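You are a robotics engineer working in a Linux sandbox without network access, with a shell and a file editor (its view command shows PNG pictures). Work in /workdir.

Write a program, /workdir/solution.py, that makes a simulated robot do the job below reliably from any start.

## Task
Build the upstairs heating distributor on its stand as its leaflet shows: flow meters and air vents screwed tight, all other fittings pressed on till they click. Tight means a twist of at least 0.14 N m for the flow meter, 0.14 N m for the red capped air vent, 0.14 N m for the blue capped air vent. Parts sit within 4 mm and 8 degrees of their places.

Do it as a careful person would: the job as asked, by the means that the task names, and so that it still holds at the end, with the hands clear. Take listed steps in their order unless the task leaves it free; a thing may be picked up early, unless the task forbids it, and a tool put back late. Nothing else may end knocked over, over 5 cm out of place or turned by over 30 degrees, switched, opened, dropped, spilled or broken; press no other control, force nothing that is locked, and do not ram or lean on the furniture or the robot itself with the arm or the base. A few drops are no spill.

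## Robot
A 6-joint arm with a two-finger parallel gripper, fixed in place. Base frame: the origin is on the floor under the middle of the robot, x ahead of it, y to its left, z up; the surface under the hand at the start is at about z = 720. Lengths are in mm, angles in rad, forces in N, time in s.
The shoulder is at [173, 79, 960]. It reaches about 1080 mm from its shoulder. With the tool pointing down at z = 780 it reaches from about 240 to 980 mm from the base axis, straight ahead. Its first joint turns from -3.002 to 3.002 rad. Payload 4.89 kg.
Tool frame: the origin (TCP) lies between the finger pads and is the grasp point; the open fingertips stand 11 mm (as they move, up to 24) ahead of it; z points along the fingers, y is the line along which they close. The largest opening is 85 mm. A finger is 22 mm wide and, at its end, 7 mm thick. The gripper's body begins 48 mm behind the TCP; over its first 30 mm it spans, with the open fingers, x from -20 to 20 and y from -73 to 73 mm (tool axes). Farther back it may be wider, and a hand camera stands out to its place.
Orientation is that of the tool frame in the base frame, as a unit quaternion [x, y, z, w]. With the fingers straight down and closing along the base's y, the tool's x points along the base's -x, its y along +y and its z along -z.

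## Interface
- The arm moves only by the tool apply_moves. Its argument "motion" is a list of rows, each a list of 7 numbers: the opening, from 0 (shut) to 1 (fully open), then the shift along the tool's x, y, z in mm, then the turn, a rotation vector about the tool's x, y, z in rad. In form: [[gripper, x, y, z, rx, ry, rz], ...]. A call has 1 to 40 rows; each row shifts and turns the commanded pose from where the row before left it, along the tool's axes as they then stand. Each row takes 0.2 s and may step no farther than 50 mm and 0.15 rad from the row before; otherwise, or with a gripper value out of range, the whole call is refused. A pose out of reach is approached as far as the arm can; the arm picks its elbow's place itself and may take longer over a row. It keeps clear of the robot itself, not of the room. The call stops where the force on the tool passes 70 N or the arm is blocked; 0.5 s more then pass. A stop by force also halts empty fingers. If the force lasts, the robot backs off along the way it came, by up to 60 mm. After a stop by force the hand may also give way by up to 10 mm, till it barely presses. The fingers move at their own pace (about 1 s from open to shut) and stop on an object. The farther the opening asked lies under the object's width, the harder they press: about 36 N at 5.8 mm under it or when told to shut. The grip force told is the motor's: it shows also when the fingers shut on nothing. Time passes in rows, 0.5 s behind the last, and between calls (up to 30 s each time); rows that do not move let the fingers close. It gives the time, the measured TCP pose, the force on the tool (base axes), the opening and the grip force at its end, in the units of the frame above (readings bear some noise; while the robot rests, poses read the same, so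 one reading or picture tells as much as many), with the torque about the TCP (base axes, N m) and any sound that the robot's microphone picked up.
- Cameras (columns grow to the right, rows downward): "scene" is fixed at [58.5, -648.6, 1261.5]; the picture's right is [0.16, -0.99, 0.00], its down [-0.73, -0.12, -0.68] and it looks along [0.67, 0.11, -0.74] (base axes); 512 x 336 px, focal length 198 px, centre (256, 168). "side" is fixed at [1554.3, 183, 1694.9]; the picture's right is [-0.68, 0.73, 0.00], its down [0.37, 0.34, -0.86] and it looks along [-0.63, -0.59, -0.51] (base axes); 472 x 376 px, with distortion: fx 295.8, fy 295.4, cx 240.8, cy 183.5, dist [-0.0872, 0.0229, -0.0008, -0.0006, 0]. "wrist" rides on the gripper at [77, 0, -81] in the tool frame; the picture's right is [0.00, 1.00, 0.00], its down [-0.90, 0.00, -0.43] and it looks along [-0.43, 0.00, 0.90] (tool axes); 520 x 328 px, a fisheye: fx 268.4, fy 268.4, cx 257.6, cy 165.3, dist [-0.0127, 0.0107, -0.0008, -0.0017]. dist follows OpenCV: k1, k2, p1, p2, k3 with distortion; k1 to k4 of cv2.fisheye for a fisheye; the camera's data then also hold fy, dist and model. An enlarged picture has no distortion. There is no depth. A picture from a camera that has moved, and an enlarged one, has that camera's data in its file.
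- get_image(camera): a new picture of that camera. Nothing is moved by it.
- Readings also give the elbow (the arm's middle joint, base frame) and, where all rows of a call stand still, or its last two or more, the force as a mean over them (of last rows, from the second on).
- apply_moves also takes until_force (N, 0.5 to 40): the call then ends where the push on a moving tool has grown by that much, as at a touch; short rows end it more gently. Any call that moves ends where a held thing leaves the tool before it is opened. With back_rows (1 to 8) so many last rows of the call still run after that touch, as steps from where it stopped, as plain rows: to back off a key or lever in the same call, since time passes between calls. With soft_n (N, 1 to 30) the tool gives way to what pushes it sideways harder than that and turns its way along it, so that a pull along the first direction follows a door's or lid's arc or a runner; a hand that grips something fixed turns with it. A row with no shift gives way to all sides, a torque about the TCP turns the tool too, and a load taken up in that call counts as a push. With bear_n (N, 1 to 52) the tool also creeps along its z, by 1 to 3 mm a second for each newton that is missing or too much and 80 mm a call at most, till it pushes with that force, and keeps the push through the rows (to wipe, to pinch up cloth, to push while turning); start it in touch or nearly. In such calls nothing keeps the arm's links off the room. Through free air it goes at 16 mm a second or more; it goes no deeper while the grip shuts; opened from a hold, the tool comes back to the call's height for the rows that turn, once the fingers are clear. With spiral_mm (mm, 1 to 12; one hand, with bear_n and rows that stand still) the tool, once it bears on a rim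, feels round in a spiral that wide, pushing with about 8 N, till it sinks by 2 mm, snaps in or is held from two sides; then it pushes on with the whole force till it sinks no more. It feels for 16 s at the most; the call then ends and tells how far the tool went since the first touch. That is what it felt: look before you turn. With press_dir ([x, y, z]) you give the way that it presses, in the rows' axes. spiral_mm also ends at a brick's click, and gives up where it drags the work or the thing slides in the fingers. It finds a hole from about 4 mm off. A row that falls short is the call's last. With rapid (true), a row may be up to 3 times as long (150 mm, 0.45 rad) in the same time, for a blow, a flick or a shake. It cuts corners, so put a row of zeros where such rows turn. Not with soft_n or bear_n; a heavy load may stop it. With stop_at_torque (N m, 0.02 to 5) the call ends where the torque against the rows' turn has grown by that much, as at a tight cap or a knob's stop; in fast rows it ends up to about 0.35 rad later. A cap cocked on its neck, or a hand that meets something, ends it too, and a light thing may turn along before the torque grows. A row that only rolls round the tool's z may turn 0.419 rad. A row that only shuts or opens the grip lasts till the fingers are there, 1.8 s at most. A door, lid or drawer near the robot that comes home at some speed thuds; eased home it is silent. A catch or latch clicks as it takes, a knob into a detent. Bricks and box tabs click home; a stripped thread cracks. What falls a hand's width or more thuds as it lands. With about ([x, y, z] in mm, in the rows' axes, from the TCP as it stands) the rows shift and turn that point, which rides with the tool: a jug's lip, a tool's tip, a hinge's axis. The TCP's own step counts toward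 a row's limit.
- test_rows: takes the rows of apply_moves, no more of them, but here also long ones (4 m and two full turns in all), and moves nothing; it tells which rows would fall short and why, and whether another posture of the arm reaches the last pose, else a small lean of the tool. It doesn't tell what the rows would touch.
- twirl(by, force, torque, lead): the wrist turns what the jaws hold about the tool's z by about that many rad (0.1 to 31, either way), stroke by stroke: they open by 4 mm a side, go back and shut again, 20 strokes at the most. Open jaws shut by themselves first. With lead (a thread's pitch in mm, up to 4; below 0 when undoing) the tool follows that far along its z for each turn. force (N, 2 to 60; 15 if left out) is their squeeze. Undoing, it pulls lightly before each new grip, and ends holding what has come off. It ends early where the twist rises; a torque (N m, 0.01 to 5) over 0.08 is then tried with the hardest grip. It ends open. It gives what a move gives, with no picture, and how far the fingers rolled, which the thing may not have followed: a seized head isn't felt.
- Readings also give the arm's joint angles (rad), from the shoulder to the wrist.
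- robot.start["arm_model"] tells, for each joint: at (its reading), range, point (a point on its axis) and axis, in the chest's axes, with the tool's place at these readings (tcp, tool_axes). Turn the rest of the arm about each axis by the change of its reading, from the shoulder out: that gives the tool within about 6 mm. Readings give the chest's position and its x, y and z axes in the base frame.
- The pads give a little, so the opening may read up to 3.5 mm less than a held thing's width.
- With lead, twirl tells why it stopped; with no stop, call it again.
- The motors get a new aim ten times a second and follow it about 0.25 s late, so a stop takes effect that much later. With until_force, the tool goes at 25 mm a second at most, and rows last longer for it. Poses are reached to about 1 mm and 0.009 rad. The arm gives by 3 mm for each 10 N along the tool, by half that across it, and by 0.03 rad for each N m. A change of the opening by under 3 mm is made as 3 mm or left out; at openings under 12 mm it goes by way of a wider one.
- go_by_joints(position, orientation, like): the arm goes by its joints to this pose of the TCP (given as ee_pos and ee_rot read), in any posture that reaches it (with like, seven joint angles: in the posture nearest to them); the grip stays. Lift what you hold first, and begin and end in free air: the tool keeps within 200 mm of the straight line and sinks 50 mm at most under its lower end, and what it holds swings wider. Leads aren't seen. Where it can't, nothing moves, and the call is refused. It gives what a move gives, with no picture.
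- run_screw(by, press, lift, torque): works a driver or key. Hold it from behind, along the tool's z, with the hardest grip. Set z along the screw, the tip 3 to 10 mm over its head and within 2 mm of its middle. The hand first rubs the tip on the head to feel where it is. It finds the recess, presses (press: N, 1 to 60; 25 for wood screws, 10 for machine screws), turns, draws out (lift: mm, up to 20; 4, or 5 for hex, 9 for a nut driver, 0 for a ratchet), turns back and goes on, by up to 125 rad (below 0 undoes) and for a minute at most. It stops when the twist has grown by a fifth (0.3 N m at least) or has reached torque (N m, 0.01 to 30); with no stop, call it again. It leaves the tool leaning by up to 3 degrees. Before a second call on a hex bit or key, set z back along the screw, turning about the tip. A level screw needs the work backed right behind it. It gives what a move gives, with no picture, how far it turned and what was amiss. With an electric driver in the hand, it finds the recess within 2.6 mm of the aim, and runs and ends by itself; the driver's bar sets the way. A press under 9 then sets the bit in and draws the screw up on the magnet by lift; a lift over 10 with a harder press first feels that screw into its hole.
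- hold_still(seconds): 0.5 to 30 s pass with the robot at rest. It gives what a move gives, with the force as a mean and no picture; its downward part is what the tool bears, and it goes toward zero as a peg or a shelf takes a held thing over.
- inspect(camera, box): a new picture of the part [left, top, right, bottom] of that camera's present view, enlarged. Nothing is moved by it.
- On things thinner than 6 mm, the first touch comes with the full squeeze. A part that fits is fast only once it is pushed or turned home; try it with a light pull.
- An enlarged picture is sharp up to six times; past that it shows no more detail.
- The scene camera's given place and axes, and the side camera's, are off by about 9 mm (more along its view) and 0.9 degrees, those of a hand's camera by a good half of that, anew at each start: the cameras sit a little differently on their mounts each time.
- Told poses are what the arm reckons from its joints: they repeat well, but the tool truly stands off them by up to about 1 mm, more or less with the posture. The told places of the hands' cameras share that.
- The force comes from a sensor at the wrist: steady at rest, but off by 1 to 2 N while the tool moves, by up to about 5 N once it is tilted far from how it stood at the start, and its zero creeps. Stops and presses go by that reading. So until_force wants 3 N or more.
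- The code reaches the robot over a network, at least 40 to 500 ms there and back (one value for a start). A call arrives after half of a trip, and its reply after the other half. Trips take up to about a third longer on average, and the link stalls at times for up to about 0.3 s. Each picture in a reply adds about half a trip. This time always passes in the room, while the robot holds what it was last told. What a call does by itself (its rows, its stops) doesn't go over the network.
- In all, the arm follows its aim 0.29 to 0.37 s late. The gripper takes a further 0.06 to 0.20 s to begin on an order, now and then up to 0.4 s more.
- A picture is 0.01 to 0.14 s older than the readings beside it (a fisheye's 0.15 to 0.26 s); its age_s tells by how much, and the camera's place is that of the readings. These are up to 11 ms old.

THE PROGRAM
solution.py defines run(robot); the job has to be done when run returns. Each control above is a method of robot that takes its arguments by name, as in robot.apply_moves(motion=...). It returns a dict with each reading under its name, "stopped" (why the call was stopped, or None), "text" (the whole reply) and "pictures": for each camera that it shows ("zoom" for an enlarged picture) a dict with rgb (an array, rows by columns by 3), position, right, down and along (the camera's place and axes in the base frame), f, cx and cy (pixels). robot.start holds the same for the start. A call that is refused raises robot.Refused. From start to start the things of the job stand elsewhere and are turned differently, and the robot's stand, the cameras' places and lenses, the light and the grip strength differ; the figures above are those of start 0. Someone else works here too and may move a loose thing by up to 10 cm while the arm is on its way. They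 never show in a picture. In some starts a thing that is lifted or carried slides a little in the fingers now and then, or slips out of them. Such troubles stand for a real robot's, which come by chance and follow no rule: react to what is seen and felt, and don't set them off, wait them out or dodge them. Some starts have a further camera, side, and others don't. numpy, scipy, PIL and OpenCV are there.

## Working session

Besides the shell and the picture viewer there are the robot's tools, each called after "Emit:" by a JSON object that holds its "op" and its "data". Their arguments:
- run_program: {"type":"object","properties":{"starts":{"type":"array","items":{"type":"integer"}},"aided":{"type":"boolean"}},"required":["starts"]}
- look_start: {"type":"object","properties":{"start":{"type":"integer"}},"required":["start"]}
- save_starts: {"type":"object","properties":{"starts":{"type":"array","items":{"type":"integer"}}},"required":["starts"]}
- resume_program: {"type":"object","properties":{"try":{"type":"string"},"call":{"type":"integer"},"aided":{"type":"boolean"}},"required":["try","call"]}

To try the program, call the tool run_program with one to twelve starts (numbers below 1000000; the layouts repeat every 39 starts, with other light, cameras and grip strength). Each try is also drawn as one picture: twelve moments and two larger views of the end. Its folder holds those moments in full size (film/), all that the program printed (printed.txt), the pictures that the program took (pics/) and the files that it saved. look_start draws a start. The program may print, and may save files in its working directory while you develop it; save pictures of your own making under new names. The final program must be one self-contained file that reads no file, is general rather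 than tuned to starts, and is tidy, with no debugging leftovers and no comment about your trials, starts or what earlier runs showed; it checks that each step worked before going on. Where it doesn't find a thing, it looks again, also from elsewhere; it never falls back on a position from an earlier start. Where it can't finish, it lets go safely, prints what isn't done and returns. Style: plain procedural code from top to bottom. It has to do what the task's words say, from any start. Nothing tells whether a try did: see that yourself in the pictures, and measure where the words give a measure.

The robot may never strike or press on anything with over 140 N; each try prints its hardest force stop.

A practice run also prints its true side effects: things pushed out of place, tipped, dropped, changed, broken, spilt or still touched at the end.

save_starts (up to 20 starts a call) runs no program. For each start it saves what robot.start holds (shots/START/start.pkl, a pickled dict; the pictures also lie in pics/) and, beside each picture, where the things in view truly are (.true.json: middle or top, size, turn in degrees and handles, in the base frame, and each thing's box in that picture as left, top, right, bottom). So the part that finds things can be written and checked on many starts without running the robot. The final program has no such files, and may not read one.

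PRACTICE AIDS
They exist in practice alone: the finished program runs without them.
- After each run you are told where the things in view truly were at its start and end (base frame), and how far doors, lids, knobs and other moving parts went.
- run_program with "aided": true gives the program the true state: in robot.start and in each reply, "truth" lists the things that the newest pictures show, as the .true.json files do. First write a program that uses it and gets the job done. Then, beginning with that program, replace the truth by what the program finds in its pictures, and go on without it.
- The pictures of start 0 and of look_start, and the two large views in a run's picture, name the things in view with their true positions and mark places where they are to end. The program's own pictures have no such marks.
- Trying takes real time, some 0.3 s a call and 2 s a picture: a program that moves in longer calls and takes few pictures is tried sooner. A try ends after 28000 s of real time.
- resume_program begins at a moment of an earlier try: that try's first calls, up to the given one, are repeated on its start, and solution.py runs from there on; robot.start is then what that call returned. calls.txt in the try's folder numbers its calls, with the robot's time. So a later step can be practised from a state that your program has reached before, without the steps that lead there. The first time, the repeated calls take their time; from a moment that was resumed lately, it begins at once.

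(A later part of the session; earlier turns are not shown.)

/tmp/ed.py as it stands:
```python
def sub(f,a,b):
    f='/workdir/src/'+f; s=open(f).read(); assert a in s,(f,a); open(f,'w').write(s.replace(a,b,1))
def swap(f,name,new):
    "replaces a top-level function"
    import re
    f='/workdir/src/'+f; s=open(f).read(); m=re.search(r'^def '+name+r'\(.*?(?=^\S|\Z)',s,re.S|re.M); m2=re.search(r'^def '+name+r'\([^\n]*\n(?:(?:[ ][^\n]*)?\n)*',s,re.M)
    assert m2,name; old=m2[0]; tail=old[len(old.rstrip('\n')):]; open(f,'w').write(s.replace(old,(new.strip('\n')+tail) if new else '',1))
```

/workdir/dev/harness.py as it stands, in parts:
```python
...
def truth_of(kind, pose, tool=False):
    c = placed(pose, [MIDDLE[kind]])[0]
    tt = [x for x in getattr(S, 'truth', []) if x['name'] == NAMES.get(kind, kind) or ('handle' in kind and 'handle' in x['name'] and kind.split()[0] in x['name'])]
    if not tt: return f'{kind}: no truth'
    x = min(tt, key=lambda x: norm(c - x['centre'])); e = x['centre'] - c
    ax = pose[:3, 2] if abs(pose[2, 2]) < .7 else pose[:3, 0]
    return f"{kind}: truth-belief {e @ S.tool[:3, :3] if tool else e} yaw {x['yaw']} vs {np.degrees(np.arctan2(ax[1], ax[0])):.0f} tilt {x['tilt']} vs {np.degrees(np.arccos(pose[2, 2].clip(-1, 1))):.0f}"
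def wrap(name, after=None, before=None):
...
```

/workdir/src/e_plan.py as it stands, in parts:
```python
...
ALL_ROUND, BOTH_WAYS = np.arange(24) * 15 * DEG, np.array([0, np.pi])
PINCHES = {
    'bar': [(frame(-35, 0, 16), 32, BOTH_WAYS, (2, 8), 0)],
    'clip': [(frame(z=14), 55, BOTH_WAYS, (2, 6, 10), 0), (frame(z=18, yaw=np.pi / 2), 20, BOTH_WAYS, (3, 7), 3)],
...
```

Emit:
{"op": "run_program", "data": {"starts": [20,17,37,13,21,35,32,33,34,36,38,19], "aided": true}}

```text
start 20: the program ran to its end; ended at 575 s after 235 calls; force stops 0; side effects: none; picture: runs/030_start20/film.png
truly, at the start (base frame, mm): flow bar middle [748.0, -512.0, 750.0], turned 45.0 degrees; return bar middle [792.0, -556.0, 750.0], turned 45.0 degrees; saddle clip middle [441.0, -747.0, 731.0], turned -49.0 degrees; saddle clip middle [457.0, -553.0, 731.0], turned 162.0 degrees; saddle clip middle [577.0, -594.0, 731.0], turned 95.0 degrees; saddle clip middle [592.0, -757.0, 731.0], turned -85.0 degrees; flow meter middle [899.0, -283.0, 733.0], turned 100.0 degrees; flow meter middle [743.0, -69.0, 733.0], turned 80.0 degrees; flow meter middle [893.0, -94.0, 733.0], turned -175.0 degrees; flow meter middle [1021.0, -410.0, 733.0], turned -53.0 degrees; red capped air vent middle [1017.0, -294.0, 735.0], turned -146.0 degrees; blue capped air vent middle [504.0, -783.0, 735.0], turned -62.0 degrees; valve actuator middle [771.0, -152.0, 740.0], turned 34.0 degrees; valve actuator middle [815.0, 12.0, 740.0], turned -20.0 degrees; valve actuator middle [1002.0, -104.0, 740.0], turned -81.0 degrees; valve actuator middle [1043.0, -194.0, 740.0], turned -12.0 degrees
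truly, at the end (base frame, mm): flow bar middle [609.0, -373.0, 800.0], turned 45.0 degrees; return bar middle [673.0, -437.0, 767.0], turned 45.0 degrees; saddle clip middle [441.0, -747.0, 731.0], turned -49.0 degrees; saddle clip middle [457.0, -553.0, 731.0], turned 162.0 degrees; saddle clip middle [360.0, -557.0, 731.0], turned 30.0 degrees; saddle clip middle [592.0, -757.0, 731.0], turned -85.0 degrees; flow meter middle [899.0, -283.0, 733.0], turned 100.0 degrees; flow meter middle [743.0, -69.0, 733.0], turned 80.0 degrees; flow meter middle [893.0, -94.0, 733.0], turned -175.0 degrees; flow meter middle [770.0, -488.0, 733.0], turned 141.0 degrees; red capped air vent middle [680.0, 113.0, 745.0], turned 129.0 degrees; blue capped air vent middle [504.0, -783.0, 735.0], turned -62.0 degrees; valve actuator middle [771.0, -152.0, 740.0], turned 34.0 degrees; valve actuator middle [815.0, 12.0, 740.0], turned -20.0 degrees; valve actuator middle [852.0, -191.0, 740.0], turned -165.0 degrees; valve actuator middle [677.0, 14.0, 740.0], turned -147.0 degrees
Setback: the actuator is no longer where it was.
filled 2 t 575.1 cpu 80 wall 807

start 17: the program ran to its end; ended at 706 s after 259 calls; force stops 0; side effects: none; picture: runs/030_start17/film.png
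truly, at the start (base frame, mm): flow bar middle [712.0, -547.0, 750.0], turned 45.0 degrees; return bar middle [757.0, -592.0, 750.0], turned 45.0 degrees; saddle clip middle [404.0, -484.0, 731.0], turned -59.0 degrees; saddle clip middle [460.0, -413.0, 731.0], turned 167.0 degrees; saddle clip middle [498.0, -770.0, 731.0], turned 114.0 degrees; saddle clip middle [392.0, -562.0, 731.0], turned 53.0 degrees; flow meter middle [873.0, -546.0, 733.0], turned 161.0 degrees; flow meter middle [598.0, -315.0, 733.0], turned 32.0 degrees; flow meter middle [812.0, -244.0, 733.0], turned 25.0 degrees; flow meter middle [888.0, -308.0, 733.0], turned -2.0 degrees; red capped air vent middle [907.0, -224.0, 735.0], turned -21.0 degrees; blue capped air vent middle [282.0, -671.0, 735.0], turned 112.0 degrees; valve actuator middle [774.0, -82.0, 740.0], turned 173.0 degrees; valve actuator middle [713.0, -160.0, 740.0], turned 27.0 degrees; valve actuator middle [1014.0, -380.0, 740.0], turned 42.0 degrees; valve actuator middle [1051.0, -292.0, 740.0], turned -68.0 degrees
truly, at the end (base frame, mm): flow bar middle [573.0, -409.0, 800.0], turned 45.0 degrees; return bar middle [637.0, -472.0, 767.0], turned 45.0 degrees; saddle clip middle [404.0, -484.0, 731.0], turned -59.0 degrees; saddle clip middle [460.0, -413.0, 731.0], turned 167.0 degrees; saddle clip middle [498.0, -770.0, 731.0], turned 114.0 degrees; saddle clip middle [392.0, -562.0, 731.0], turned 53.0 degrees; flow meter middle [784.0, -487.0, 733.0], turned -142.0 degrees; flow meter middle [295.0, -484.0, 733.0], turned -112.0 degrees; flow meter middle [812.0, -244.0, 733.0], turned 25.0 degrees; flow meter middle [888.0, -308.0, 733.0], turned -2.0 degrees; red capped air vent middle [907.0,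 -224.0, 735.0], turned -21.0 degrees; blue capped air vent middle [282.0, -671.0, 735.0], turned 112.0 degrees; valve actuator middle [774.0, -82.0, 740.0], turned 173.0 degrees; valve actuator middle [713.0, -160.0, 740.0], turned 27.0 degrees; valve actuator middle [834.0, -155.0, 740.0], turned 1.0 degrees; valve actuator middle [856.0, -6.0, 740.0], turned -154.0 degrees
Setback: the fingers did not shut on the return bar as they should.
Setback: the fingers did not shut on the return bar as they should.
filled 2 t 705.6 cpu 86 wall 929

start 37: the program ran to its end; ended at 494 s after 194 calls; force stops 0; side effects: none; picture: runs/030_start37/film.png
truly, at the start (base frame, mm): flow bar middle [747.0, -441.0, 750.0], turned 45.0 degrees; return bar middle [792.0, -486.0, 750.0], turned 45.0 degrees; saddle clip middle [346.0, -531.0, 731.0], turned 115.0 degrees; saddle clip middle [492.0, -472.0, 731.0], turned -19.0 degrees; saddle clip middle [470.0, -587.0, 731.0], turned -165.0 degrees; saddle clip middle [404.0, -630.0, 731.0], turned -162.0 degrees; flow meter middle [1006.0, -372.0, 733.0], turned -75.0 degrees; flow meter middle [659.0, -169.0, 733.0], turned 24.0 degrees; flow meter middle [858.0, -149.0, 733.0], turned 33.0 degrees; flow meter middle [965.0, -294.0, 733.0], turned -40.0 degrees; red capped air vent middle [952.0, 74.0, 735.0], turned -66.0 degrees; blue capped air vent middle [491.0, -746.0, 735.0], turned -90.0 degrees; valve actuator middle [1015.0, -121.0, 740.0], turned 114.0 degrees; valve actuator middle [770.0, -57.0, 740.0], turned -7.0 degrees; valve actuator middle [1086.0, -228.0, 740.0], turned 121.0 degrees; valve actuator middle [982.0, -197.0, 740.0], turned -52.0 degrees
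truly, at the end (base frame, mm): flow bar middle [608.0, -303.0, 800.0], turned 45.0 degrees; return bar middle [673.0, -366.0, 767.0], turned 45.0 degrees; saddle clip middle [346.0, -531.0, 731.0], turned 115.0 degrees; saddle clip middle [268.0, -467.0, 731.0], turned -30.0 degrees; saddle clip middle [470.0, -587.0, 731.0], turned -165.0 degrees; saddle clip middle [404.0, -630.0, 731.0], turned -162.0 degrees; flow meter middle [712.0, 36.0, 733.0], turned 171.0 degrees; flow meter middle [842.0, 21.0, 733.0], turned -30.0 degrees; flow meter middle [858.0, -149.0, 733.0], turned 33.0 degrees; flow meter middle [772.0, -419.0, 733.0], turned -45.0 degrees; red capped air vent middle [952.0, 74.0, 735.0], turned -66.0 degrees; blue capped air vent middle [491.0, -746.0, 735.0], turned -90.0 degrees; valve actuator middle [733.0, 155.0, 745.0], turned -60.0 degrees; valve actuator middle [770.0, -57.0, 740.0], turned -7.0 degrees; valve actuator middle [869.0, 107.0, 745.0], turned -99.0 degrees; valve actuator middle [866.0, -64.0, 740.0], turned -164.0 degrees
filled 2 t 494.3 cpu 76 wall 721

start 13: the program ran to its end; ended at 484 s after 202 calls; force stops 0; side effects: none; picture: runs/030_start13/film.png
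truly, at the start (base frame, mm): flow bar middle [747.0, -441.0, 750.0], turned 45.0 degrees; return bar middle [792.0, -486.0, 750.0], turned 45.0 degrees; saddle clip middle [553.0, -531.0, 731.0], turned -147.0 degrees; saddle clip middle [487.0, -602.0, 731.0], turned 48.0 degrees; saddle clip middle [510.0, -455.0, 731.0], turned -90.0 degrees; saddle clip middle [436.0, -377.0, 731.0], turned -166.0 degrees; flow meter middle [801.0, -27.0, 733.0], turned 147.0 degrees; flow meter middle [826.0, -169.0, 733.0], turned 88.0 degrees; flow meter middle [850.0, -99.0, 733.0], turned -178.0 degrees; flow meter middle [863.0, -235.0, 733.0], turned -116.0 degrees; red capped air vent middle [893.0, 21.0, 735.0], turned -69.0 degrees; blue capped air vent middle [654.0, -700.0, 735.0], turned 153.0 degrees; valve actuator middle [1022.0, -236.0, 740.0], turned 52.0 degrees; valve actuator middle [970.0, -300.0, 740.0], turned 58.0 degrees; valve actuator middle [997.0, -50.0, 740.0], turned 69.0 degrees; valve actuator middle [1089.0, -176.0, 740.0], turned -93.0 degrees
truly, at the end (base frame, mm): flow bar middle [610.0, -302.0, 800.0], turned 45.0 degrees; return bar middle [674.0, -366.0, 767.0], turned 45.0 degrees; saddle clip middle [424.0, -650.0, 731.0], turned -150.0 degrees; saddle clip middle [487.0, -602.0, 731.0], turned 48.0 degrees; saddle clip middle [247.0, -430.0, 731.0], turned -120.0 degrees; saddle clip middle [436.0, -377.0, 731.0], turned -166.0 degrees; flow meter middle [801.0, -27.0, 733.0], turned 147.0 degrees; flow meter middle [826.0, -169.0, 733.0], turned 88.0 degrees; flow meter middle [850.0, -99.0, 733.0], turned -178.0 degrees; flow meter middle [863.0, -235.0, 733.0], turned -116.0 degrees; red capped air vent middle [893.0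, 21.0, 735.0], turned -69.0 degrees; blue capped air vent middle [654.0, -700.0, 735.0], turned 153.0 degrees; valve actuator middle [724.0, -57.0, 740.0], turned 175.0 degrees; valve actuator middle [769.0, -430.0, 740.0], turned 140.0 degrees; valve actuator middle [800.0, 76.0, 740.0], turned -44.0 degrees; valve actuator middle [686.0, 51.0, 740.0], turned -40.0 degrees
filled 2 t 483.9 cpu 77 wall 704

start 21: the program ran to its end; ended at 376 s after 163 calls; force stops 0; side effects: none; picture: runs/030_start21/film.png
truly, at the start (base frame, mm): flow bar middle [747.0, -370.0, 750.0], turned 45.0 degrees; return bar middle [792.0, -415.0, 750.0], turned 45.0 degrees; saddle clip middle [531.0, -703.0, 731.0], turned -160.0 degrees; saddle clip middle [390.0, -553.0, 731.0], turned -137.0 degrees; saddle clip middle [435.0, -469.0, 731.0], turned 0.0 degrees; saddle clip middle [733.0, -556.0, 731.0], turned 131.0 degrees; flow meter middle [714.0, 132.0, 733.0], turned 156.0 degrees; flow meter middle [1057.0, -145.0, 733.0], turned -63.0 degrees; flow meter middle [954.0, -182.0, 733.0], turned 117.0 degrees; flow meter middle [859.0, 53.0, 733.0], turned -46.0 degrees; red capped air vent middle [839.0, -61.0, 735.0], turned 127.0 degrees; blue capped air vent middle [278.0, -273.0, 735.0], turned -77.0 degrees; valve actuator middle [959.0, -71.0, 740.0], turned -163.0 degrees; valve actuator middle [779.0, -2.0, 740.0], turned -94.0 degrees; valve actuator middle [949.0, 85.0, 740.0], turned -64.0 degrees; valve actuator middle [1029.0, -42.0, 740.0], turned -41.0 degrees
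truly, at the end (base frame, mm): flow bar middle [609.0, -232.0, 800.0], turned 45.0 degrees; return bar middle [674.0, -295.0, 767.0], turned 45.0 degrees; saddle clip middle [531.0, -703.0, 731.0], turned -160.0 degrees; saddle clip middle [390.0, -553.0, 731.0], turned -137.0 degrees; saddle clip middle [435.0, -469.0, 731.0], turned 0.0 degrees; flow meter middle [714.0, 132.0, 733.0], turned 156.0 degrees; flow meter middle [863.0, 156.0, 733.0], turned -40.0 degrees; flow meter middle [954.0, -182.0, 733.0], turned 117.0 degrees; flow meter middle [859.0, 53.0, 733.0], turned -46.0 degrees; red capped air vent middle [839.0, -61.0, 735.0], turned 127.0 degrees; blue capped air vent middle [278.0, -273.0, 735.0], turned -77.0 degrees; valve actuator middle [778.0, 198.0, 745.0], turned -60.0 degrees; valve actuator middle [779.0, -2.0, 740.0], turned -94.0 degrees; valve actuator middle [949.0, 85.0, 740.0], turned -64.0 degrees; valve actuator middle [780.0, -356.0, 740.0], turned -18.0 degrees; red dial thermometer middle [346.0, -417.0, 734.0], turned 138.0 degrees
filled 2 t 376.0 cpu 66 wall 602

start 35: the program ran to its end; ended at 335 s after 128 calls; force stops 0; side effects: none; picture: runs/030_start35/film.png
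truly, at the start (base frame, mm): flow bar middle [747.0, -441.0, 750.0], turned 45.0 degrees; return bar middle [792.0, -486.0, 750.0], turned 45.0 degrees; saddle clip middle [574.0, -543.0, 731.0], turned 135.0 degrees; saddle clip middle [418.0, -656.0, 731.0], turned -22.0 degrees; saddle clip middle [592.0, -211.0, 731.0], turned -48.0 degrees; saddle clip middle [531.0, -781.0, 731.0], turned -60.0 degrees; flow meter middle [940.0, -134.0, 733.0], turned 22.0 degrees; flow meter middle [823.0, -148.0, 733.0], turned 47.0 degrees; flow meter middle [841.0, -66.0, 733.0], turned -48.0 degrees; flow meter middle [922.0, -190.0, 733.0], turned 127.0 degrees; red capped air vent middle [916.0, -51.0, 735.0], turned -18.0 degrees; blue capped air vent middle [534.0, -610.0, 735.0], turned -86.0 degrees; valve actuator middle [792.0, -19.0, 740.0], turned -117.0 degrees; valve actuator middle [751.0, -79.0, 740.0], turned -61.0 degrees; valve actuator middle [952.0, 52.0, 740.0], turned -131.0 degrees; valve actuator middle [1022.0, -322.0, 740.0], turned -107.0 degrees
truly, at the end (base frame, mm): flow bar middle [609.0, -303.0, 800.0], turned 45.0 degrees; return bar middle [673.0, -368.0, 767.0], turned 45.0 degrees; saddle clip middle [574.0, -543.0, 731.0], turned 135.0 degrees; saddle clip middle [418.0, -656.0, 731.0], turned -22.0 degrees; saddle clip middle [592.0, -211.0, 731.0], turned -48.0 degrees; saddle clip middle [531.0, -781.0, 731.0], turned -60.0 degrees; flow meter middle [940.0, -134.0, 733.0], turned 22.0 degrees; flow meter middle [823.0, -148.0, 733.0], turned 47.0 degrees; flow meter middle [841.0, -66.0, 733.0], turned -48.0 degrees; flow meter middle [922.0, -190.0, 733.0], turned 127.0 degrees; red capped air vent middle [916.0, -51.0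, 735.0], turned -18.0 degrees; blue capped air vent middle [534.0, -610.0, 735.0], turned -86.0 degrees; valve actuator middle [792.0, -19.0, 740.0], turned -117.0 degrees; valve actuator middle [751.0, -79.0, 740.0], turned -61.0 degrees; valve actuator middle [952.0, 52.0, 740.0], turned -131.0 degrees; valve actuator middle [771.0, -432.0, 740.0], turned 169.0 degrees
filled 2 t 335.3 cpu 68 wall 522

start 32: the program ran to its end; ended at 236 s after 100 calls; force stops 0; side effects: none; picture: runs/030_start32/film.png
truly, at the start (base frame, mm): flow bar middle [606.0, -512.0, 750.0], turned 45.0 degrees; return bar middle [651.0, -556.0, 750.0], turned 45.0 degrees; saddle clip middle [126.0, -567.0, 731.0], turned 26.0 degrees; saddle clip middle [360.0, -543.0, 731.0], turned 27.0 degrees; saddle clip middle [187.0, -607.0, 731.0], turned -15.0 degrees; saddle clip middle [237.0, -513.0, 731.0], turned 55.0 degrees; flow meter middle [640.0, -664.0, 733.0], turned -45.0 degrees; flow meter middle [773.0, -8.0, 733.0], turned 68.0 degrees; flow meter middle [747.0, -173.0, 733.0], turned -45.0 degrees; flow meter middle [837.0, -333.0, 733.0], turned 13.0 degrees; red capped air vent middle [737.0, -305.0, 735.0], turned 56.0 degrees; blue capped air vent middle [404.0, -792.0, 735.0], turned -113.0 degrees; valve actuator middle [920.0, -274.0, 740.0], turned -180.0 degrees; valve actuator middle [583.0, -180.0, 740.0], turned -171.0 degrees; valve actuator middle [616.0, -17.0, 740.0], turned 20.0 degrees; valve actuator middle [869.0, -148.0, 740.0], turned 124.0 degrees
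truly, at the end (base frame, mm): flow bar middle [468.0, -374.0, 800.0], turned 45.0 degrees; return bar middle [531.0, -438.0, 767.0], turned 45.0 degrees; saddle clip middle [126.0, -567.0, 731.0], turned 26.0 degrees; saddle clip middle [261.0, -432.0, 731.0], turned 30.0 degrees; saddle clip middle [187.0, -607.0, 731.0], turned -15.0 degrees; saddle clip middle [237.0, -513.0, 731.0], turned 55.0 degrees; flow meter middle [640.0, -664.0, 733.0], turned -45.0 degrees; flow meter middle [773.0, -8.0, 733.0], turned 68.0 degrees; flow meter middle [747.0, -173.0, 733.0], turned -45.0 degrees; flow meter middle [837.0, -333.0, 733.0], turned 13.0 degrees; red capped air vent middle [737.0, -305.0, 735.0], turned 56.0 degrees; blue capped air vent middle [404.0, -792.0, 735.0], turned -113.0 degrees; valve actuator middle [920.0, -274.0, 740.0], turned -180.0 degrees; valve actuator middle [642.0, -120.0, 740.0], turned 137.0 degrees; valve actuator middle [616.0, -17.0, 740.0], turned 20.0 degrees; valve actuator middle [869.0, -148.0, 740.0], turned 124.0 degrees
filled 2 t 236.3 cpu 55 wall 448

start 33: the program ran to its end; ended at 252 s after 103 calls; force stops 0; side effects: none; picture: runs/030_start33/film.png
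truly, at the start (base frame, mm): flow bar middle [609.0, -16.0, 750.0], turned -90.0 degrees; return bar middle [546.0, -16.0, 750.0], turned -90.0 degrees; saddle clip middle [661.0, 222.0, 731.0], turned 11.0 degrees; saddle clip middle [881.0, 10.0, 731.0], turned 168.0 degrees; saddle clip middle [785.0, 363.0, 731.0], turned -120.0 degrees; saddle clip middle [534.0, 366.0, 731.0], turned 75.0 degrees; flow meter middle [556.0, -378.0, 733.0], turned -39.0 degrees; flow meter middle [594.0, -291.0, 733.0], turned 124.0 degrees; flow meter middle [569.0, -449.0, 733.0], turned 32.0 degrees; flow meter middle [953.0, -329.0, 733.0], turned -120.0 degrees; red capped air vent middle [870.0, -171.0, 735.0], turned -119.0 degrees; blue capped air vent middle [488.0, 103.0, 735.0], turned -7.0 degrees; valve actuator middle [745.0, -299.0, 740.0], turned -55.0 degrees; valve actuator middle [668.0, -364.0, 740.0], turned -84.0 degrees; valve actuator middle [795.0, -386.0, 740.0], turned 7.0 degrees; valve actuator middle [751.0, -481.0, 740.0], turned -30.0 degrees
truly, at the end (base frame, mm): flow bar middle [806.0, -17.0, 800.0], turned -90.0 degrees; return bar middle [716.0, -17.0, 767.0], turned -90.0 degrees; saddle clip middle [661.0, 222.0, 731.0], turned 11.0 degrees; saddle clip middle [881.0, 10.0, 731.0], turned 168.0 degrees; saddle clip middle [785.0, 363.0, 731.0], turned -120.0 degrees; saddle clip middle [534.0, 366.0, 731.0], turned 75.0 degrees; flow meter middle [556.0, -378.0, 733.0], turned -39.0 degrees; flow meter middle [594.0, -291.0, 733.0], turned 124.0 degrees; flow meter middle [569.0, -449.0, 733.0], turned 32.0 degrees; flow meter middle [602.0, -61.0, 733.0], turned -37.0 degrees; red capped air vent middle [694.0, 320.0, 735.0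], turned -3.0 degrees; blue capped air vent middle [488.0, 103.0, 735.0], turned -7.0 degrees; valve actuator middle [745.0, -299.0, 740.0], turned -55.0 degrees; valve actuator middle [668.0, -364.0, 740.0], turned -84.0 degrees; valve actuator middle [795.0, -386.0, 740.0], turned 7.0 degrees; valve actuator middle [751.0, -481.0, 740.0], turned -30.0 degrees
filled 2 t 251.8 cpu 55 wall 467

start 34: the program ran to its end; ended at 297 s after 124 calls; force stops 0; side effects: none; picture: runs/030_start34/film.png
truly, at the start (base frame, mm): flow bar middle [712.0, -476.0, 750.0], turned 45.0 degrees; return bar middle [757.0, -521.0, 750.0], turned 45.0 degrees; saddle clip middle [291.0, -472.0, 731.0], turned 38.0 degrees; saddle clip middle [487.0, -561.0, 731.0], turned 46.0 degrees; saddle clip middle [548.0, -767.0, 731.0], turned 66.0 degrees; saddle clip middle [364.0, -503.0, 731.0], turned -107.0 degrees; flow meter middle [778.0, -331.0, 749.0], turned -6.0 degrees; flow meter middle [948.0, -296.0, 733.0], turned 60.0 degrees; flow meter middle [989.0, -66.0, 733.0], turned -85.0 degrees; flow meter middle [956.0, -140.0, 733.0], turned 161.0 degrees; red capped air vent middle [1006.0, -234.0, 735.0], turned -96.0 degrees; blue capped air vent middle [331.0, -647.0, 735.0], turned 111.0 degrees; valve actuator middle [891.0, -206.0, 740.0], turned -2.0 degrees; valve actuator middle [749.0, -176.0, 740.0], turned -132.0 degrees; valve actuator middle [675.0, -130.0, 740.0], turned -161.0 degrees; valve actuator middle [883.0, -72.0, 740.0], turned 14.0 degrees
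truly, at the end (base frame, mm): flow bar middle [574.0, -338.0, 800.0], turned 45.0 degrees; return bar middle [638.0, -402.0, 767.0], turned 45.0 degrees; saddle clip middle [291.0, -472.0, 731.0], turned 38.0 degrees; saddle clip middle [487.0, -561.0, 731.0], turned 46.0 degrees; saddle clip middle [548.0, -767.0, 731.0], turned 66.0 degrees; saddle clip middle [364.0, -503.0, 731.0], turned -107.0 degrees; flow meter middle [778.0, -331.0, 749.0], turned -6.0 degrees; flow meter middle [745.0, -459.0, 733.0], turned -23.0 degrees; flow meter middle [777.0, -72.0, 733.0], turned -141.0 degrees; flow meter middle [956.0, -140.0, 733.0], turned 161.0 degrees; red capped air vent middle [749.0, 45.0, 735.0], turned 111.0 degrees; blue capped air vent middle [331.0, -647.0, 735.0], turned 111.0 degrees; valve actuator middle [891.0, -206.0, 740.0], turned -2.0 degrees; valve actuator middle [749.0, -176.0, 740.0], turned -132.0 degrees; valve actuator middle [675.0, -130.0, 740.0], turned -161.0 degrees; valve actuator middle [883.0, -72.0, 740.0], turned 14.0 degrees
filled 2 t 297.1 cpu 62 wall 482

start 36: the program ran to its end; ended at 354 s after 148 calls; force stops 0; side effects: none; picture: runs/030_start36/film.png
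truly, at the start (base frame, mm): flow bar middle [841.0, 166.0, 750.0], turned 90.0 degrees; return bar middle [904.0, 166.0, 750.0], turned 90.0 degrees; saddle clip middle [686.0, -112.0, 731.0], turned -112.0 degrees; saddle clip middle [514.0, -161.0, 731.0], turned -151.0 degrees; saddle clip middle [573.0, 95.0, 731.0], turned 83.0 degrees; saddle clip middle [854.0, -86.0, 731.0], turned 4.0 degrees; flow meter middle [737.0, 404.0, 733.0], turned 73.0 degrees; flow meter middle [574.0, 196.0, 733.0], turned -176.0 degrees; flow meter middle [974.0, 293.0, 733.0], turned 29.0 degrees; flow meter middle [794.0, 411.0, 733.0], turned 146.0 degrees; red capped air vent middle [814.0, 604.0, 735.0], turned 11.0 degrees; blue capped air vent middle [912.0, -119.0, 735.0], turned 12.0 degrees; valve actuator middle [578.0, 286.0, 740.0], turned -121.0 degrees; valve actuator middle [870.0, 435.0, 740.0], turned 114.0 degrees; valve actuator middle [512.0, 570.0, 740.0], turned -22.0 degrees; valve actuator middle [722.0, 488.0, 740.0], turned -50.0 degrees
truly, at the end (base frame, mm): flow bar middle [646.0, 165.0, 800.0], turned 90.0 degrees; return bar middle [736.0, 166.0, 767.0], turned 90.0 degrees; saddle clip middle [686.0, -112.0, 731.0], turned -112.0 degrees; saddle clip middle [514.0, -161.0, 731.0], turned -151.0 degrees; saddle clip middle [549.0, 429.0, 731.0], turned 120.0 degrees; saddle clip middle [854.0, -86.0, 731.0], turned 4.0 degrees; flow meter middle [610.0, 520.0, 733.0], turned 44.0 degrees; flow meter middle [848.0, 189.0, 733.0], turned 174.0 degrees; flow meter middle [794.0, 411.0, 733.0], turned 146.0 degrees; red capped air vent middle [401.0, 548.0, 735.0], turned 148.0 degrees; blue capped air vent middle [912.0, -119.0, 735.0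], turned 12.0 degrees; valve actuator middle [441.0, 447.0, 740.0], turned -84.0 degrees; valve actuator middle [870.0, 435.0, 740.0], turned 114.0 degrees; valve actuator middle [512.0, 570.0, 740.0], turned -22.0 degrees; valve actuator middle [722.0, 488.0, 740.0], turned -50.0 degrees; red dial thermometer middle [619.0, -202.0, 734.0], turned 25.0 degrees
filled 2 t 353.6 cpu 65 wall 567

start 38: the program ran to its end; ended at 297 s after 124 calls; force stops 0; side effects: none; picture: runs/030_start38/film.png
truly, at the start (base frame, mm): flow bar middle [606.0, -512.0, 750.0], turned 45.0 degrees; return bar middle [651.0, -556.0, 750.0], turned 45.0 degrees; saddle clip middle [394.0, -778.0, 731.0], turned 43.0 degrees; saddle clip middle [412.0, -607.0, 731.0], turned 57.0 degrees; saddle clip middle [352.0, -559.0, 731.0], turned -64.0 degrees; saddle clip middle [255.0, -703.0, 731.0], turned 115.0 degrees; flow meter middle [646.0, -195.0, 733.0], turned 85.0 degrees; flow meter middle [573.0, -121.0, 733.0], turned 151.0 degrees; flow meter middle [786.0, -297.0, 733.0], turned -7.0 degrees; flow meter middle [887.0, -344.0, 733.0], turned -103.0 degrees; red capped air vent middle [768.0, -106.0, 735.0], turned 27.0 degrees; blue capped air vent middle [392.0, -698.0, 735.0], turned 94.0 degrees; valve actuator middle [548.0, -208.0, 740.0], turned -154.0 degrees; valve actuator middle [826.0, -16.0, 740.0], turned 117.0 degrees; valve actuator middle [947.0, -279.0, 740.0], turned 148.0 degrees; valve actuator middle [824.0, -226.0, 740.0], turned -128.0 degrees
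truly, at the end (base frame, mm): flow bar middle [467.0, -375.0, 800.0], turned 45.0 degrees; return bar middle [532.0, -438.0, 767.0], turned 45.0 degrees; saddle clip middle [394.0, -778.0, 731.0], turned 43.0 degrees; saddle clip middle [85.0, -511.0, 731.0], turned 30.0 degrees; saddle clip middle [191.0, -517.0, 731.0], turned -60.0 degrees; saddle clip middle [255.0, -703.0, 731.0], turned 115.0 degrees; flow meter middle [646.0, -195.0, 733.0], turned 85.0 degrees; flow meter middle [573.0, -121.0, 733.0], turned 151.0 degrees; flow meter middle [786.0, -297.0, 733.0], turned -7.0 degrees; flow meter middle [887.0, -344.0, 733.0], turned -103.0 degrees; red capped air vent middle [768.0, -106.0, 735.0], turned 27.0 degrees; blue capped air vent middle [392.0, -698.0, 735.0], turned 94.0 degrees; valve actuator middle [666.0, -73.0, 740.0], turned -41.0 degrees; valve actuator middle [826.0, -16.0, 740.0], turned 117.0 degrees; valve actuator middle [573.0, -22.0, 745.0], turned 30.0 degrees; valve actuator middle [824.0, -226.0, 740.0], turned -128.0 degrees
filled 2 t 297.2 cpu 60 wall 476

start 19: the program ran to its end; ended at 381 s after 155 calls; force stops 0; side effects: none; picture: runs/030_start19/film.png
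truly, at the start (base frame, mm): flow bar middle [677.0, -583.0, 750.0], turned 45.0 degrees; return bar middle [721.0, -627.0, 750.0], turned 45.0 degrees; saddle clip middle [516.0, -859.0, 731.0], turned 12.0 degrees; saddle clip middle [388.0, -467.0, 731.0], turned 19.0 degrees; saddle clip middle [256.0, -549.0, 731.0], turned -139.0 degrees; saddle clip middle [316.0, -777.0, 731.0], turned 36.0 degrees; flow meter middle [969.0, -391.0, 733.0], turned -105.0 degrees; flow meter middle [908.0, -257.0, 733.0], turned 103.0 degrees; flow meter middle [869.0, -152.0, 733.0], turned -27.0 degrees; flow meter middle [820.0, -207.0, 733.0], turned -167.0 degrees; red capped air vent middle [621.0, -223.0, 735.0], turned 157.0 degrees; blue capped air vent middle [193.0, -614.0, 735.0], turned -139.0 degrees; valve actuator middle [877.0, -353.0, 740.0], turned 0.0 degrees; valve actuator middle [720.0, -227.0, 740.0], turned 156.0 degrees; valve actuator middle [773.0, -271.0, 740.0], turned 44.0 degrees; valve actuator middle [709.0, -87.0, 740.0], turned 141.0 degrees
truly, at the end (base frame, mm): flow bar middle [538.0, -445.0, 800.0], turned 45.0 degrees; return bar middle [602.0, -508.0, 767.0], turned 45.0 degrees; saddle clip middle [240.0, -681.0, 731.0], turned 0.0 degrees; saddle clip middle [388.0, -467.0, 731.0], turned 19.0 degrees; saddle clip middle [256.0, -549.0, 731.0], turned -139.0 degrees; saddle clip middle [316.0, -777.0, 731.0], turned 36.0 degrees; flow meter middle [841.0, -333.0, 733.0], turned 156.0 degrees; flow meter middle [908.0, -257.0, 733.0], turned 103.0 degrees; flow meter middle [869.0, -152.0, 733.0], turned -27.0 degrees; flow meter middle [820.0, -207.0, 733.0], turned -167.0 degrees; red capped air vent middle [621.0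, -223.0, 735.0], turned 157.0 degrees; blue capped air vent middle [193.0, -614.0, 735.0], turned -139.0 degrees; valve actuator middle [809.0, -63.0, 740.0], turned 142.0 degrees; valve actuator middle [720.0, -227.0, 740.0], turned 156.0 degrees; valve actuator middle [773.0, -271.0, 740.0], turned 44.0 degrees; valve actuator middle [709.0, -87.0, 740.0], turned 141.0 degrees
filled 2 t 381.4 cpu 70 wall 563
```

```bash
cd /workdir; ls runs | tail -14 | tr '\n' ' '; for s in 20 17 37 13 21 35 19 32 33 34 36 38; do echo == $s; grep -E -- "--- rake|!!! search|!!! Setback" runs/030_start$s/trace.txt | sed 's/np.float64//g; s/array//g; s/truth-belief//; s/tilt.*//; s/  */ /g' | cut -c1-140; done
```

```text
028_start20 029_start20 030_start13 030_start17 030_start19 030_start20 030_start21 030_start32 030_start33 030_start34 030_start35 030_start36 030_start37 030_start38 == 20
!!! Setback: the actuator is no longer where it was.
!!! search actuator (([341.4, -85.2, 20. ]), 'actuator: [ 0.1 -1. 0. ] yaw 123.0 vs 30 
--- rake red vent [ 312. -187.8 15. ] 1002 axis [-1. 0.2 0. ]
--- raked to [ 223.8 -170.1 15. ] ((5.5), (([-191.4, -6. , 11. , 10. ]), (0.4444444444444444), 90, (7.0), (31.0)))
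--- rake meter [ 232.6 -269.3 13. ] 1042 axis [-0.1 -1. 0. ]
!!! search red vent (([ 224. , -163.7, 15. ]), 'red vent: [-0.2 -1.4 0. ] yaw 122.0 vs -152 
--- rake meter [ 232.1 -272.4 13. ] 1044 axis [-0.2 -1. 0. ]
--- raked to [ 248.7 -168.7 13. ] ((10.7), (([ 80.9, -12. , 11. , 20. ]), (1.7777777777777777), 105, (9.5), (17.5)))
!!! search meter (([ 230.6, -185.6, 13. ]), 'meter: [ 1.7 -0.6 0. ] yaw -70.0 vs 14 
== 17
!!! Setback: the fingers did not shut on the return bar as they should.
!!! search return bar (([ -33.6, -212.8, 32.8]), 'return bar: [ 1.7 0.7 -2.8] yaw 45.0 vs 45 
!!! Setback: the fingers did not shut on the return bar as they should.
!!! search return bar (([ -33.4, -211.7, 32.8]), 'return bar: [ 1.4 0.8 -2.8] yaw 45.0 vs 45 
--- rake meter [ 81.5 -263.9 13. ] 979 axis [-0.4 0.9 0. ]
--- raked to [ 58. -245.3 13. ] ((11.2), (([141.7, -19. , 11. , 30. ]), (2.0069444444444446), 30, (7.5), (20.5)))
--- rake actuator [ 298.6 -245.2 20. ] 1025 axis [ 1. -0.1 0. ]
--- raked to [ 305.2 -170.5 20. ] ((11.0), (([ 85., -18., 11., 30.]), (0.5184), 75, (14.0), (18.0)))
--- rake actuator [ 387.8 -207.5 20. ] 1030 axis [-0.4 -0.9 0. ]
!!! search meter (([ 68.4, -244.7, 13. ]), 'meter: [2. 0.2 0. ] yaw -121.0 vs 155 
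--- rake meter [ 68.5 -246.1 13. ] 959 axis [-0.3 0.9 0. ]
--- raked to [ 47.3 -224.9 13. ] ((12.2), (([135., -25., 16., 30.]), (1.5625), 30, (3.0), (25.0)))
--- rake actuator [ 387.8 -207.5 20. ] 1030 axis [-0.4 -0.9 0. ]
--- raked to [ 385.6 -117.6 20. ] ((13.0), (([ 91.4, -19. , 6. , 30. ]), (2.0069444444444446), 90, (2.0), (28.5)))
!!! search meter (([ 63.9, -227.5, 13. ]), 'meter: [2.3 0.2 0. ] yaw -134.0 vs 144 
!!! search actuator (([ 402., -129., 20.]), 'actuator: [0.6 0.6 0. ] yaw -154.0 vs -72 
--- rake meter [ 63.6 -228.3 13. ] 940 axis [-0.2 1. 0. ]
--- raked to [ 51.3 -154.4 13. ] ((8.8), (([ 99.4, -12. , 11. , 30. ]), (1.7777777777777777), 75, (9.5), (22.5)))
!!! search meter (([ 59.8, -158.7, 13. ]), 'meter: [1.8 0.4 0. ] yaw -142.0 vs 135 
== 37
--- rake meter [ 198.8 -284.7 13. ] 1016 axis [-0.5 -0.9 0. ]
--- raked to [ 264.2 -166.5 13. ] ((5.8), (([61.1, 0. , 16. , 0. ]), (0.0), 135, (14.0), (80.5)))
--- rake actuator [ 356.6 -239.9 20. ] 1051 axis [0.2 1. 0. ]
--- raked to [396.2 -79.8 20. ] ((11.2), (([76.1, 0. , 16. , 30. ]), (0.0), 165, (6.0), (40.5)))
!!! search meter (([ 265.9, -162. , 13. ]), 'meter: [ 1.4 -2.8 0. ] yaw -157.0 vs -74 
== 13
--- rake actuator [ 305.6 -200.1 20. ] 991 axis [1. 0.1 0. ]
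--- raked to [ 298.4 -140.6 20. ] ((3.2), (([ 96.9, -18. , 11. , 0. ]), (0.5184), 60, (15.0), (58.0)))
--- rake actuator [ 396.2 -203.6 20. ] 1044 axis [-0.7 -0.7 0. ]
!!! search actuator (([ 300.7, -138.4, 20. ]), 'actuator: [-0.6 0.5 0. ] yaw -166.0 vs 48 
--- rake actuator [ 394.9 -204.6 20. ] 1044 axis [-0.8 -0.7 0. ]
--- raked to [ 325.8 -125.5 20. ] ((8.6), (([131.2, -54. , 11. , 10. ]), (4.6656), 105, (12.0), (80.0)))
!!! search actuator (([ 367.1, -152.9, 20. ]), 'actuator: [-0.9 -2.2 0. ] yaw 171.0 vs -98 
== 21
--- rake meter [ 345.1 -209.3 13. ] 1007 axis [-0.3 -0.9 0. ]
--- raked to [ 373.3 -123.9 13. ] ((11.4), (([71.7, 0. , 16. , 0. ]), (0.0), 90, (6.0), (14.0)))
!!! search meter (([ 375. , -121.3, 13. ]), 'meter: [ 0. -1. 0.] yaw 20.0 vs -63 
== 35
--- rake actuator [ 247.8 -259. 20. ] 1015 axis [-0.9 -0.5 0. ]
--- raked to [ 219.9 -205.9 20. ] ((8.1), (([117.7, 36. , 11. , 20. ]), (2.0736), 60, (14.0), (34.0)))
!!! search actuator (([ 220.3, -218.8, 20. ]), 'actuator: [-0. -1.2 0. ] yaw 168.0 vs -102 
== 19
--- rake meter [ 308.7 -221.9 13. ] 989 axis [-0.9 -0.5 0. ]
--- raked to [ 286.7 -182.7 13. ] ((8.5), (([119.4, -36. , 11. , 20. ]), (2.0736), 45, (12.0), (13.0)))
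!!! search meter (([ 296., -193., 13.]), 'meter: [-0. -1.7 0. ] yaw 155.0 vs -113 
== 32
== 33
== 34
== 36
== 38
```

```bash
cd /workdir && (python dev/t7.py runs/030_start{32,33,34} > /tmp/o1.txt 2>&1 & python dev/t7.py runs/030_start{36,38} > /tmp/o2.txt 2>&1; wait); cat /tmp/o1.txt /tmp/o2.txt | sed 's/np.float64//g'
```

```text
runs/030_start32 True calib 0.30 stand [-1.39  0.41] -0.08 base [-58. 598.] t 32 16
   unused red vent [-115. -259.] 3.07
   unused red handle [ 457. -208.] 2.59
   unused red handle [ 458. -139.] 2.7
   err [1.5  0.56] min trust ((3.33), 'red dial') odd []
runs/030_start33 True calib 0.37 stand [0.37 2.02] -0.18 base [ -48. -701.] t 30 16
   unused red handle [ 452. -207.] 2.59
   unused red handle [ 457. -149.] 2.73
   err [1.23 0.66] min trust ((3.46), 'clip') odd []
runs/030_start34 True calib 0.31 stand [-0.29  0.85] -0.00 base [-158.  647.] t 31 16
   unused red handle [ 450. -207.] 2.58
   unused red handle [ 450. -139.] 2.63
   err [0.92 0.94] min trust ((3.45), 'meter') odd []
runs/030_start36 True calib 0.32 stand [-0.1   0.33] -0.08 base [-201.  630.] t 33 16
   unused red handle [ 451. -208.] 2.69
   unused red handle [ 450. -139.] 2.76
   unused red vent [-4. 92.] 2.69
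   err [1.05 0.79] min trust ((3.39), 'clip') odd []
runs/030_start38 True calib 0.33 stand [0.   0.05] 0.03 base [-58. 598.] t 31 16
   unused red handle [ 452. -209.] 2.63
   unused red handle [ 457. -140.] 2.71
   err [0.99 0.64] min trust ((3.32), 'clip') odd []
```

```bash
cd /workdir && grep -n "did not shut" runs/030_start17/trace.txt | head -2; awk '/checkpoint .* return bar/{f=1} f{print; n++} n>62{exit}' runs/030_start17/trace.txt | grep -v "picture\|look_at" | cut -c1-200
```

```text
113:!!! Setback: the fingers did not shut on the return bar as they should.
131:!!! Setback: the fingers did not shut on the return bar as they should.
=== checkpoint 85 return bar cpu 55 wall 446
   recheck True return bar: truth-belief [ 1.7  0.5 -3.1] yaw 45.0 vs 45 tilt 0 vs 0
--- move return bar final cost 2.6 w 32 16 swing 0 from [ -33.5 -214.1   33.1] to [ -0.  -45.   29.5]
88 take/travel 2  t 235.2 [744.9, -584.4, 821.0] F [-0.2, 0.3, 0.1] T [-0.05, -0.01, -0.04] w 48.3
90 take/sweep 1  t 237.6 [746.7, -584.9, 811.3] F [-0.2, -0.1, 0.4] T [0.03, -0.03, 0.0] w 48.3
91 take/lower 9 {'until_force': 7} t 240.9 [752.0, -591.3, 762.2] F [-0.1, 0.2, 0.3] T [-0.05, 0.0, -0.01] w 48.3
   above -0.6
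92 take/grip 1  t 242.7 [751.8, -591.5, 763.5] F [-0.3, 0.3, 2.8] T [0.03, 0.11, -0.06] w 34.7
93 take/grip 1  t 244.3 [752.6, -591.0, 762.5] F [-0.2, 0.2, 0.0] T [-0.03, -0.02, -0.01] w 48.3
!!! Setback: the fingers did not shut on the return bar as they should.
94 recover/back_off 5  t 246.2 [744.6, -583.9, 821.1] F [-0.4, 0.3, -0.4] T [-0.07, -0.05, -0.03] w 48.3
!!! search return bar (array([ -33.6, -212.8,   32.8]), 'return bar: truth-belief [ 1.7  0.7 -2.8] yaw 45.0 vs 45 tilt 0 vs 0')
   recheck True return bar: truth-belief [ 2.2  0.7 -2.8] yaw 45.0 vs 45 tilt 0 vs 0
--- move return bar final cost 2.6 w 32 16 swing 0 from [ -34.  -212.4   32.8] to [ -0.  -45.   29.5]
101 take/travel 3  t 263.7 [743.9, -582.9, 821.6] F [-0.2, 0.5, 0.0] T [-0.1, -0.05, -0.01] w 48.3
103 take/sweep 1  t 266.0 [745.8, -584.4, 811.7] F [-0.4, 0.1, 0.1] T [-0.02, -0.03, -0.01] w 48.3
104 take/lower 9 {'until_force': 7} t 269.4 [751.5, -590.4, 762.8] F [-0.1, 0.4, 0.3] T [-0.09, 0.01, -0.03] w 48.3
   above -0.0
105 take/grip 1  t 271.2 [751.6, -590.0, 763.9] F [-0.8, 0.9, 3.6] T [0.1, 0.1, -0.04] w 34.7
106 take/grip 1  t 272.8 [751.6, -589.9, 762.2] F [-0.1, 0.7, 0.2] T [-0.1, -0.01, -0.03] w 48.3
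!!! Setback: the fingers did not shut on the return bar as they should.
107 recover/back_off 5  t 274.8 [744.6, -582.8, 821.5] F [-0.3, 0.4, 0.0] T [-0.08, -0.04, -0.02] w 48.3
!!! search return bar (array([ -33.4, -211.7,   32.8]), 'return bar: truth-belief [ 1.4  0.8 -2.8] yaw 45.0 vs 45 tilt 0 vs 0')
   recheck True return bar: truth-belief [ 1.4  0.6 -2.8] yaw 45.0 vs 45 tilt 0 vs 0
--- move return bar final cost 3.1 w 32 16 swing 22 from [ -33.3 -211.6   32.8] to [ -0.  -45.   29.5]
114 take/travel 4  t 294.0 [739.3, -586.6, 821.1] F [-0.6, 0.1, -0.8] T [-0.02, -0.1, -0.05] w 48.3
116 take/sweep 1  t 296.3 [740.8, -587.4, 810.6] F [-0.7, 0.3, -0.8] T [-0.08, -0.13, -0.05] w 48.3
117 take/lower 9 {'until_force': 7} t 299.7 [747.1, -593.8, 762.4] F [-0.4, 0.6, -0.2] T [-0.1, -0.06, -0.06] w 48.3
   above 0.2
118 take/grip 1  t 301.9 [746.8, -593.5, 762.7] F [0.2, 0.7, 1.7] T [-0.2, 0.12, -0.09] w 32.0
119 take/back_off 5  t 303.9 [739.5, -585.9, 821.0] F [-0.3, 0.7, -8.0] T [-0.15, -0.01, -0.06] w 32.0
120 lay_in/bring/travel 7  t 306.5 [630.2, -478.3, 825.8] F [-0.5, 0.4, -7.4] T [-0.13, -0.03, -0.05] w 32.0
121 feel_along/hop_down/lower 19 {'until_force': 10} t 311.5 [630.5, -478.6, 777.6] F [-0.3, -0.2, -5.9] T [-0.27, 0.05, -0.09] w 32.0 STOP
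   above -2.8
122 lay_in/let_go/grip 1  t 312.9 [630.7, -478.5, 777.8] F [-0.4, 0.0, -0.4] T [0.0, -0.06, -0.04] w 41.5
123 lay_in/let_go/back_off 5  t 314.9 [630.7, -478.2, 837.9] F [-0.4, 0.4, -0.4] T [-0.07, -0.07, -0.04] w 41.5
   bar True [ -0.3 -44.9  29.5] return bar: truth-belief [ 1.8  0.4 -4. ] yaw 45.0 vs 45 tilt 0 vs 0
=== checkpoint 127  cpu 62 wall 533
   recheck True red handle: no truth
--- move red handle to spot cost 17.6 w 54 16 swing 60 from [-422.5 -209.5    9.5] to [-350.  130.    0.]
```

```bash
cd /workdir && python - <<'E'
import sys; sys.path.insert(0,'dev')
from ed import *
sub('e_plan.py',"32, BOTH_WAYS, (2, 8), 0)]","32, BOTH_WAYS, (4, 12), 0)]")
E
(python dev/t10.py 20 17 | grep -v "  move" > /tmp/o1.txt & python dev/t6.py 15 22 > /tmp/o2.txt; wait); cat /tmp/o1.txt /tmp/o2.txt | sed 's/np.float64//g; s/array//g'; python dev/build.py; cat dev/tv.py
```

```text
20:
  take sw0 c5.4
  rake red vent [ 312. -187.] r1000 c5.4 -> [ 224. -169.] 945 (([-191.44,   -6.  ,   11.  ,   20.  ]), (0.4444444444444444), 90, (10.5), (28.5))
  rake meter [ 232. -269.] r1041 c30.3
  take sw38 c13.2
  rake meter [ 232. -269.] r1041 c11.2 -> [ 205. -184.] 952 (([107.72, -37.  ,  16.  ,  20.  ]), (3.3402777777777777), 90, (10.0), (32.0))
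17:
  take sw7 c11.4
  rake meter [  82. -262.] r977 c11.4 -> [  59. -243.] 954 (([139.88, -19.  ,  11.  ,  30.  ]), (2.0069444444444446), 30, (6.5), (19.5))
  rake actuator [ 299. -245.] r1025 c10.8 -> [ 301. -170.] 958 (([ 88.24, -18.  ,  11.  ,  30.  ]), (0.5184), 75, (14.0), (17.5))
  rake actuator [ 389. -206.] r1030 c25.0
  take sw22 c8.5
  rake actuator [ 389. -206.] r1030 c8.1 -> [ 385. -116.] 950 (([ 92.72, -25.  ,  16.  ,  10.  ]), (1.5625), 90, (10.0), (28.0))
15: 41 moves; travel 367 cpu 70  RESCUE actua>39L RESCUE blue >33L RESCUE blue >12
22: 34 moves; travel 321 cpu 57  RESCUE clip>12 | meter NO PLAN (([ 317., -184.]), (978.0))
1781 lines
# compact trace: tv.py folder [from] [to]
import sys,re
a=int(sys.argv[2]) if len(sys.argv)>2 else 0; b=int(sys.argv[3]) if len(sys.argv)>3 else 1e9; n=0; out=''
for l in open(sys.argv[1]+'/trace.txt'):
    l=re.sub(r' +',' ',l.rstrip()); m=re.match(r'(\d+) (\S+)',l)
    if m: n=int(m[1])
    if not a<=n<=b: continue
    l=re.sub(r' hardest press of base, trunk or arm so far: \d+ N| stops so far: \d+','',l).replace('stopped in row 3: it sank and bears again, or is held from two sides; the commanded pose is now the measured one','SANK').replace('truth-belief ','').replace('[ ','[').replace(' ]',']')
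    if l.startswith('==='): out+='\n='+l[14:].split(' cpu')[0]
    elif l.startswith('---'): out+=f'\n  {n} '+re.sub(r' -?[\d.]+\]',']',l[9:]).replace('cost ','c').replace('swing ','sw')
    elif l.startswith('!!!'): out+=f'\n  {n} '+l
    elif l.startswith(' recheck'): out+=(f' | rc{n} '+('' if 'True' in l else 'FALSE ')+(l.split(':')[-1] if 'truth' not in l else '')) if ('False' in l or '-v' in sys.argv) else ''
    elif l.startswith(' above'): out+=' ^'+l[7:]
    elif l.startswith(' bar'): out+='\n '+l[:4]+l[4:9]+l[l.index('['):].split(' yaw')[0]
    elif m:
        if 'bring/picture' in l and 'no truth' not in l: out+=' | hand'+l.split(':')[-1].replace(' vs ','/')
        if 'take/grip' in l: out+=' w'+l.split(' w ')[1]
        if 'heard' in l: out+=' '+l[l.index('heard'):][:40]
        if 'left' in l.split(' w ')[-1] : out+=f' [{n} {m[2]} LEFT]'
        if 'lead' in l: out+=f'\n     {n} twirl z'+re.search(r'([\d.]+)\] F',l)[1]+l.split(' w ')[1][:230]
        if 'spiral' in l: out+=' spiral'+l.split(' w ')[1].replace('the tool went since the first touch:','')
print(out)
```

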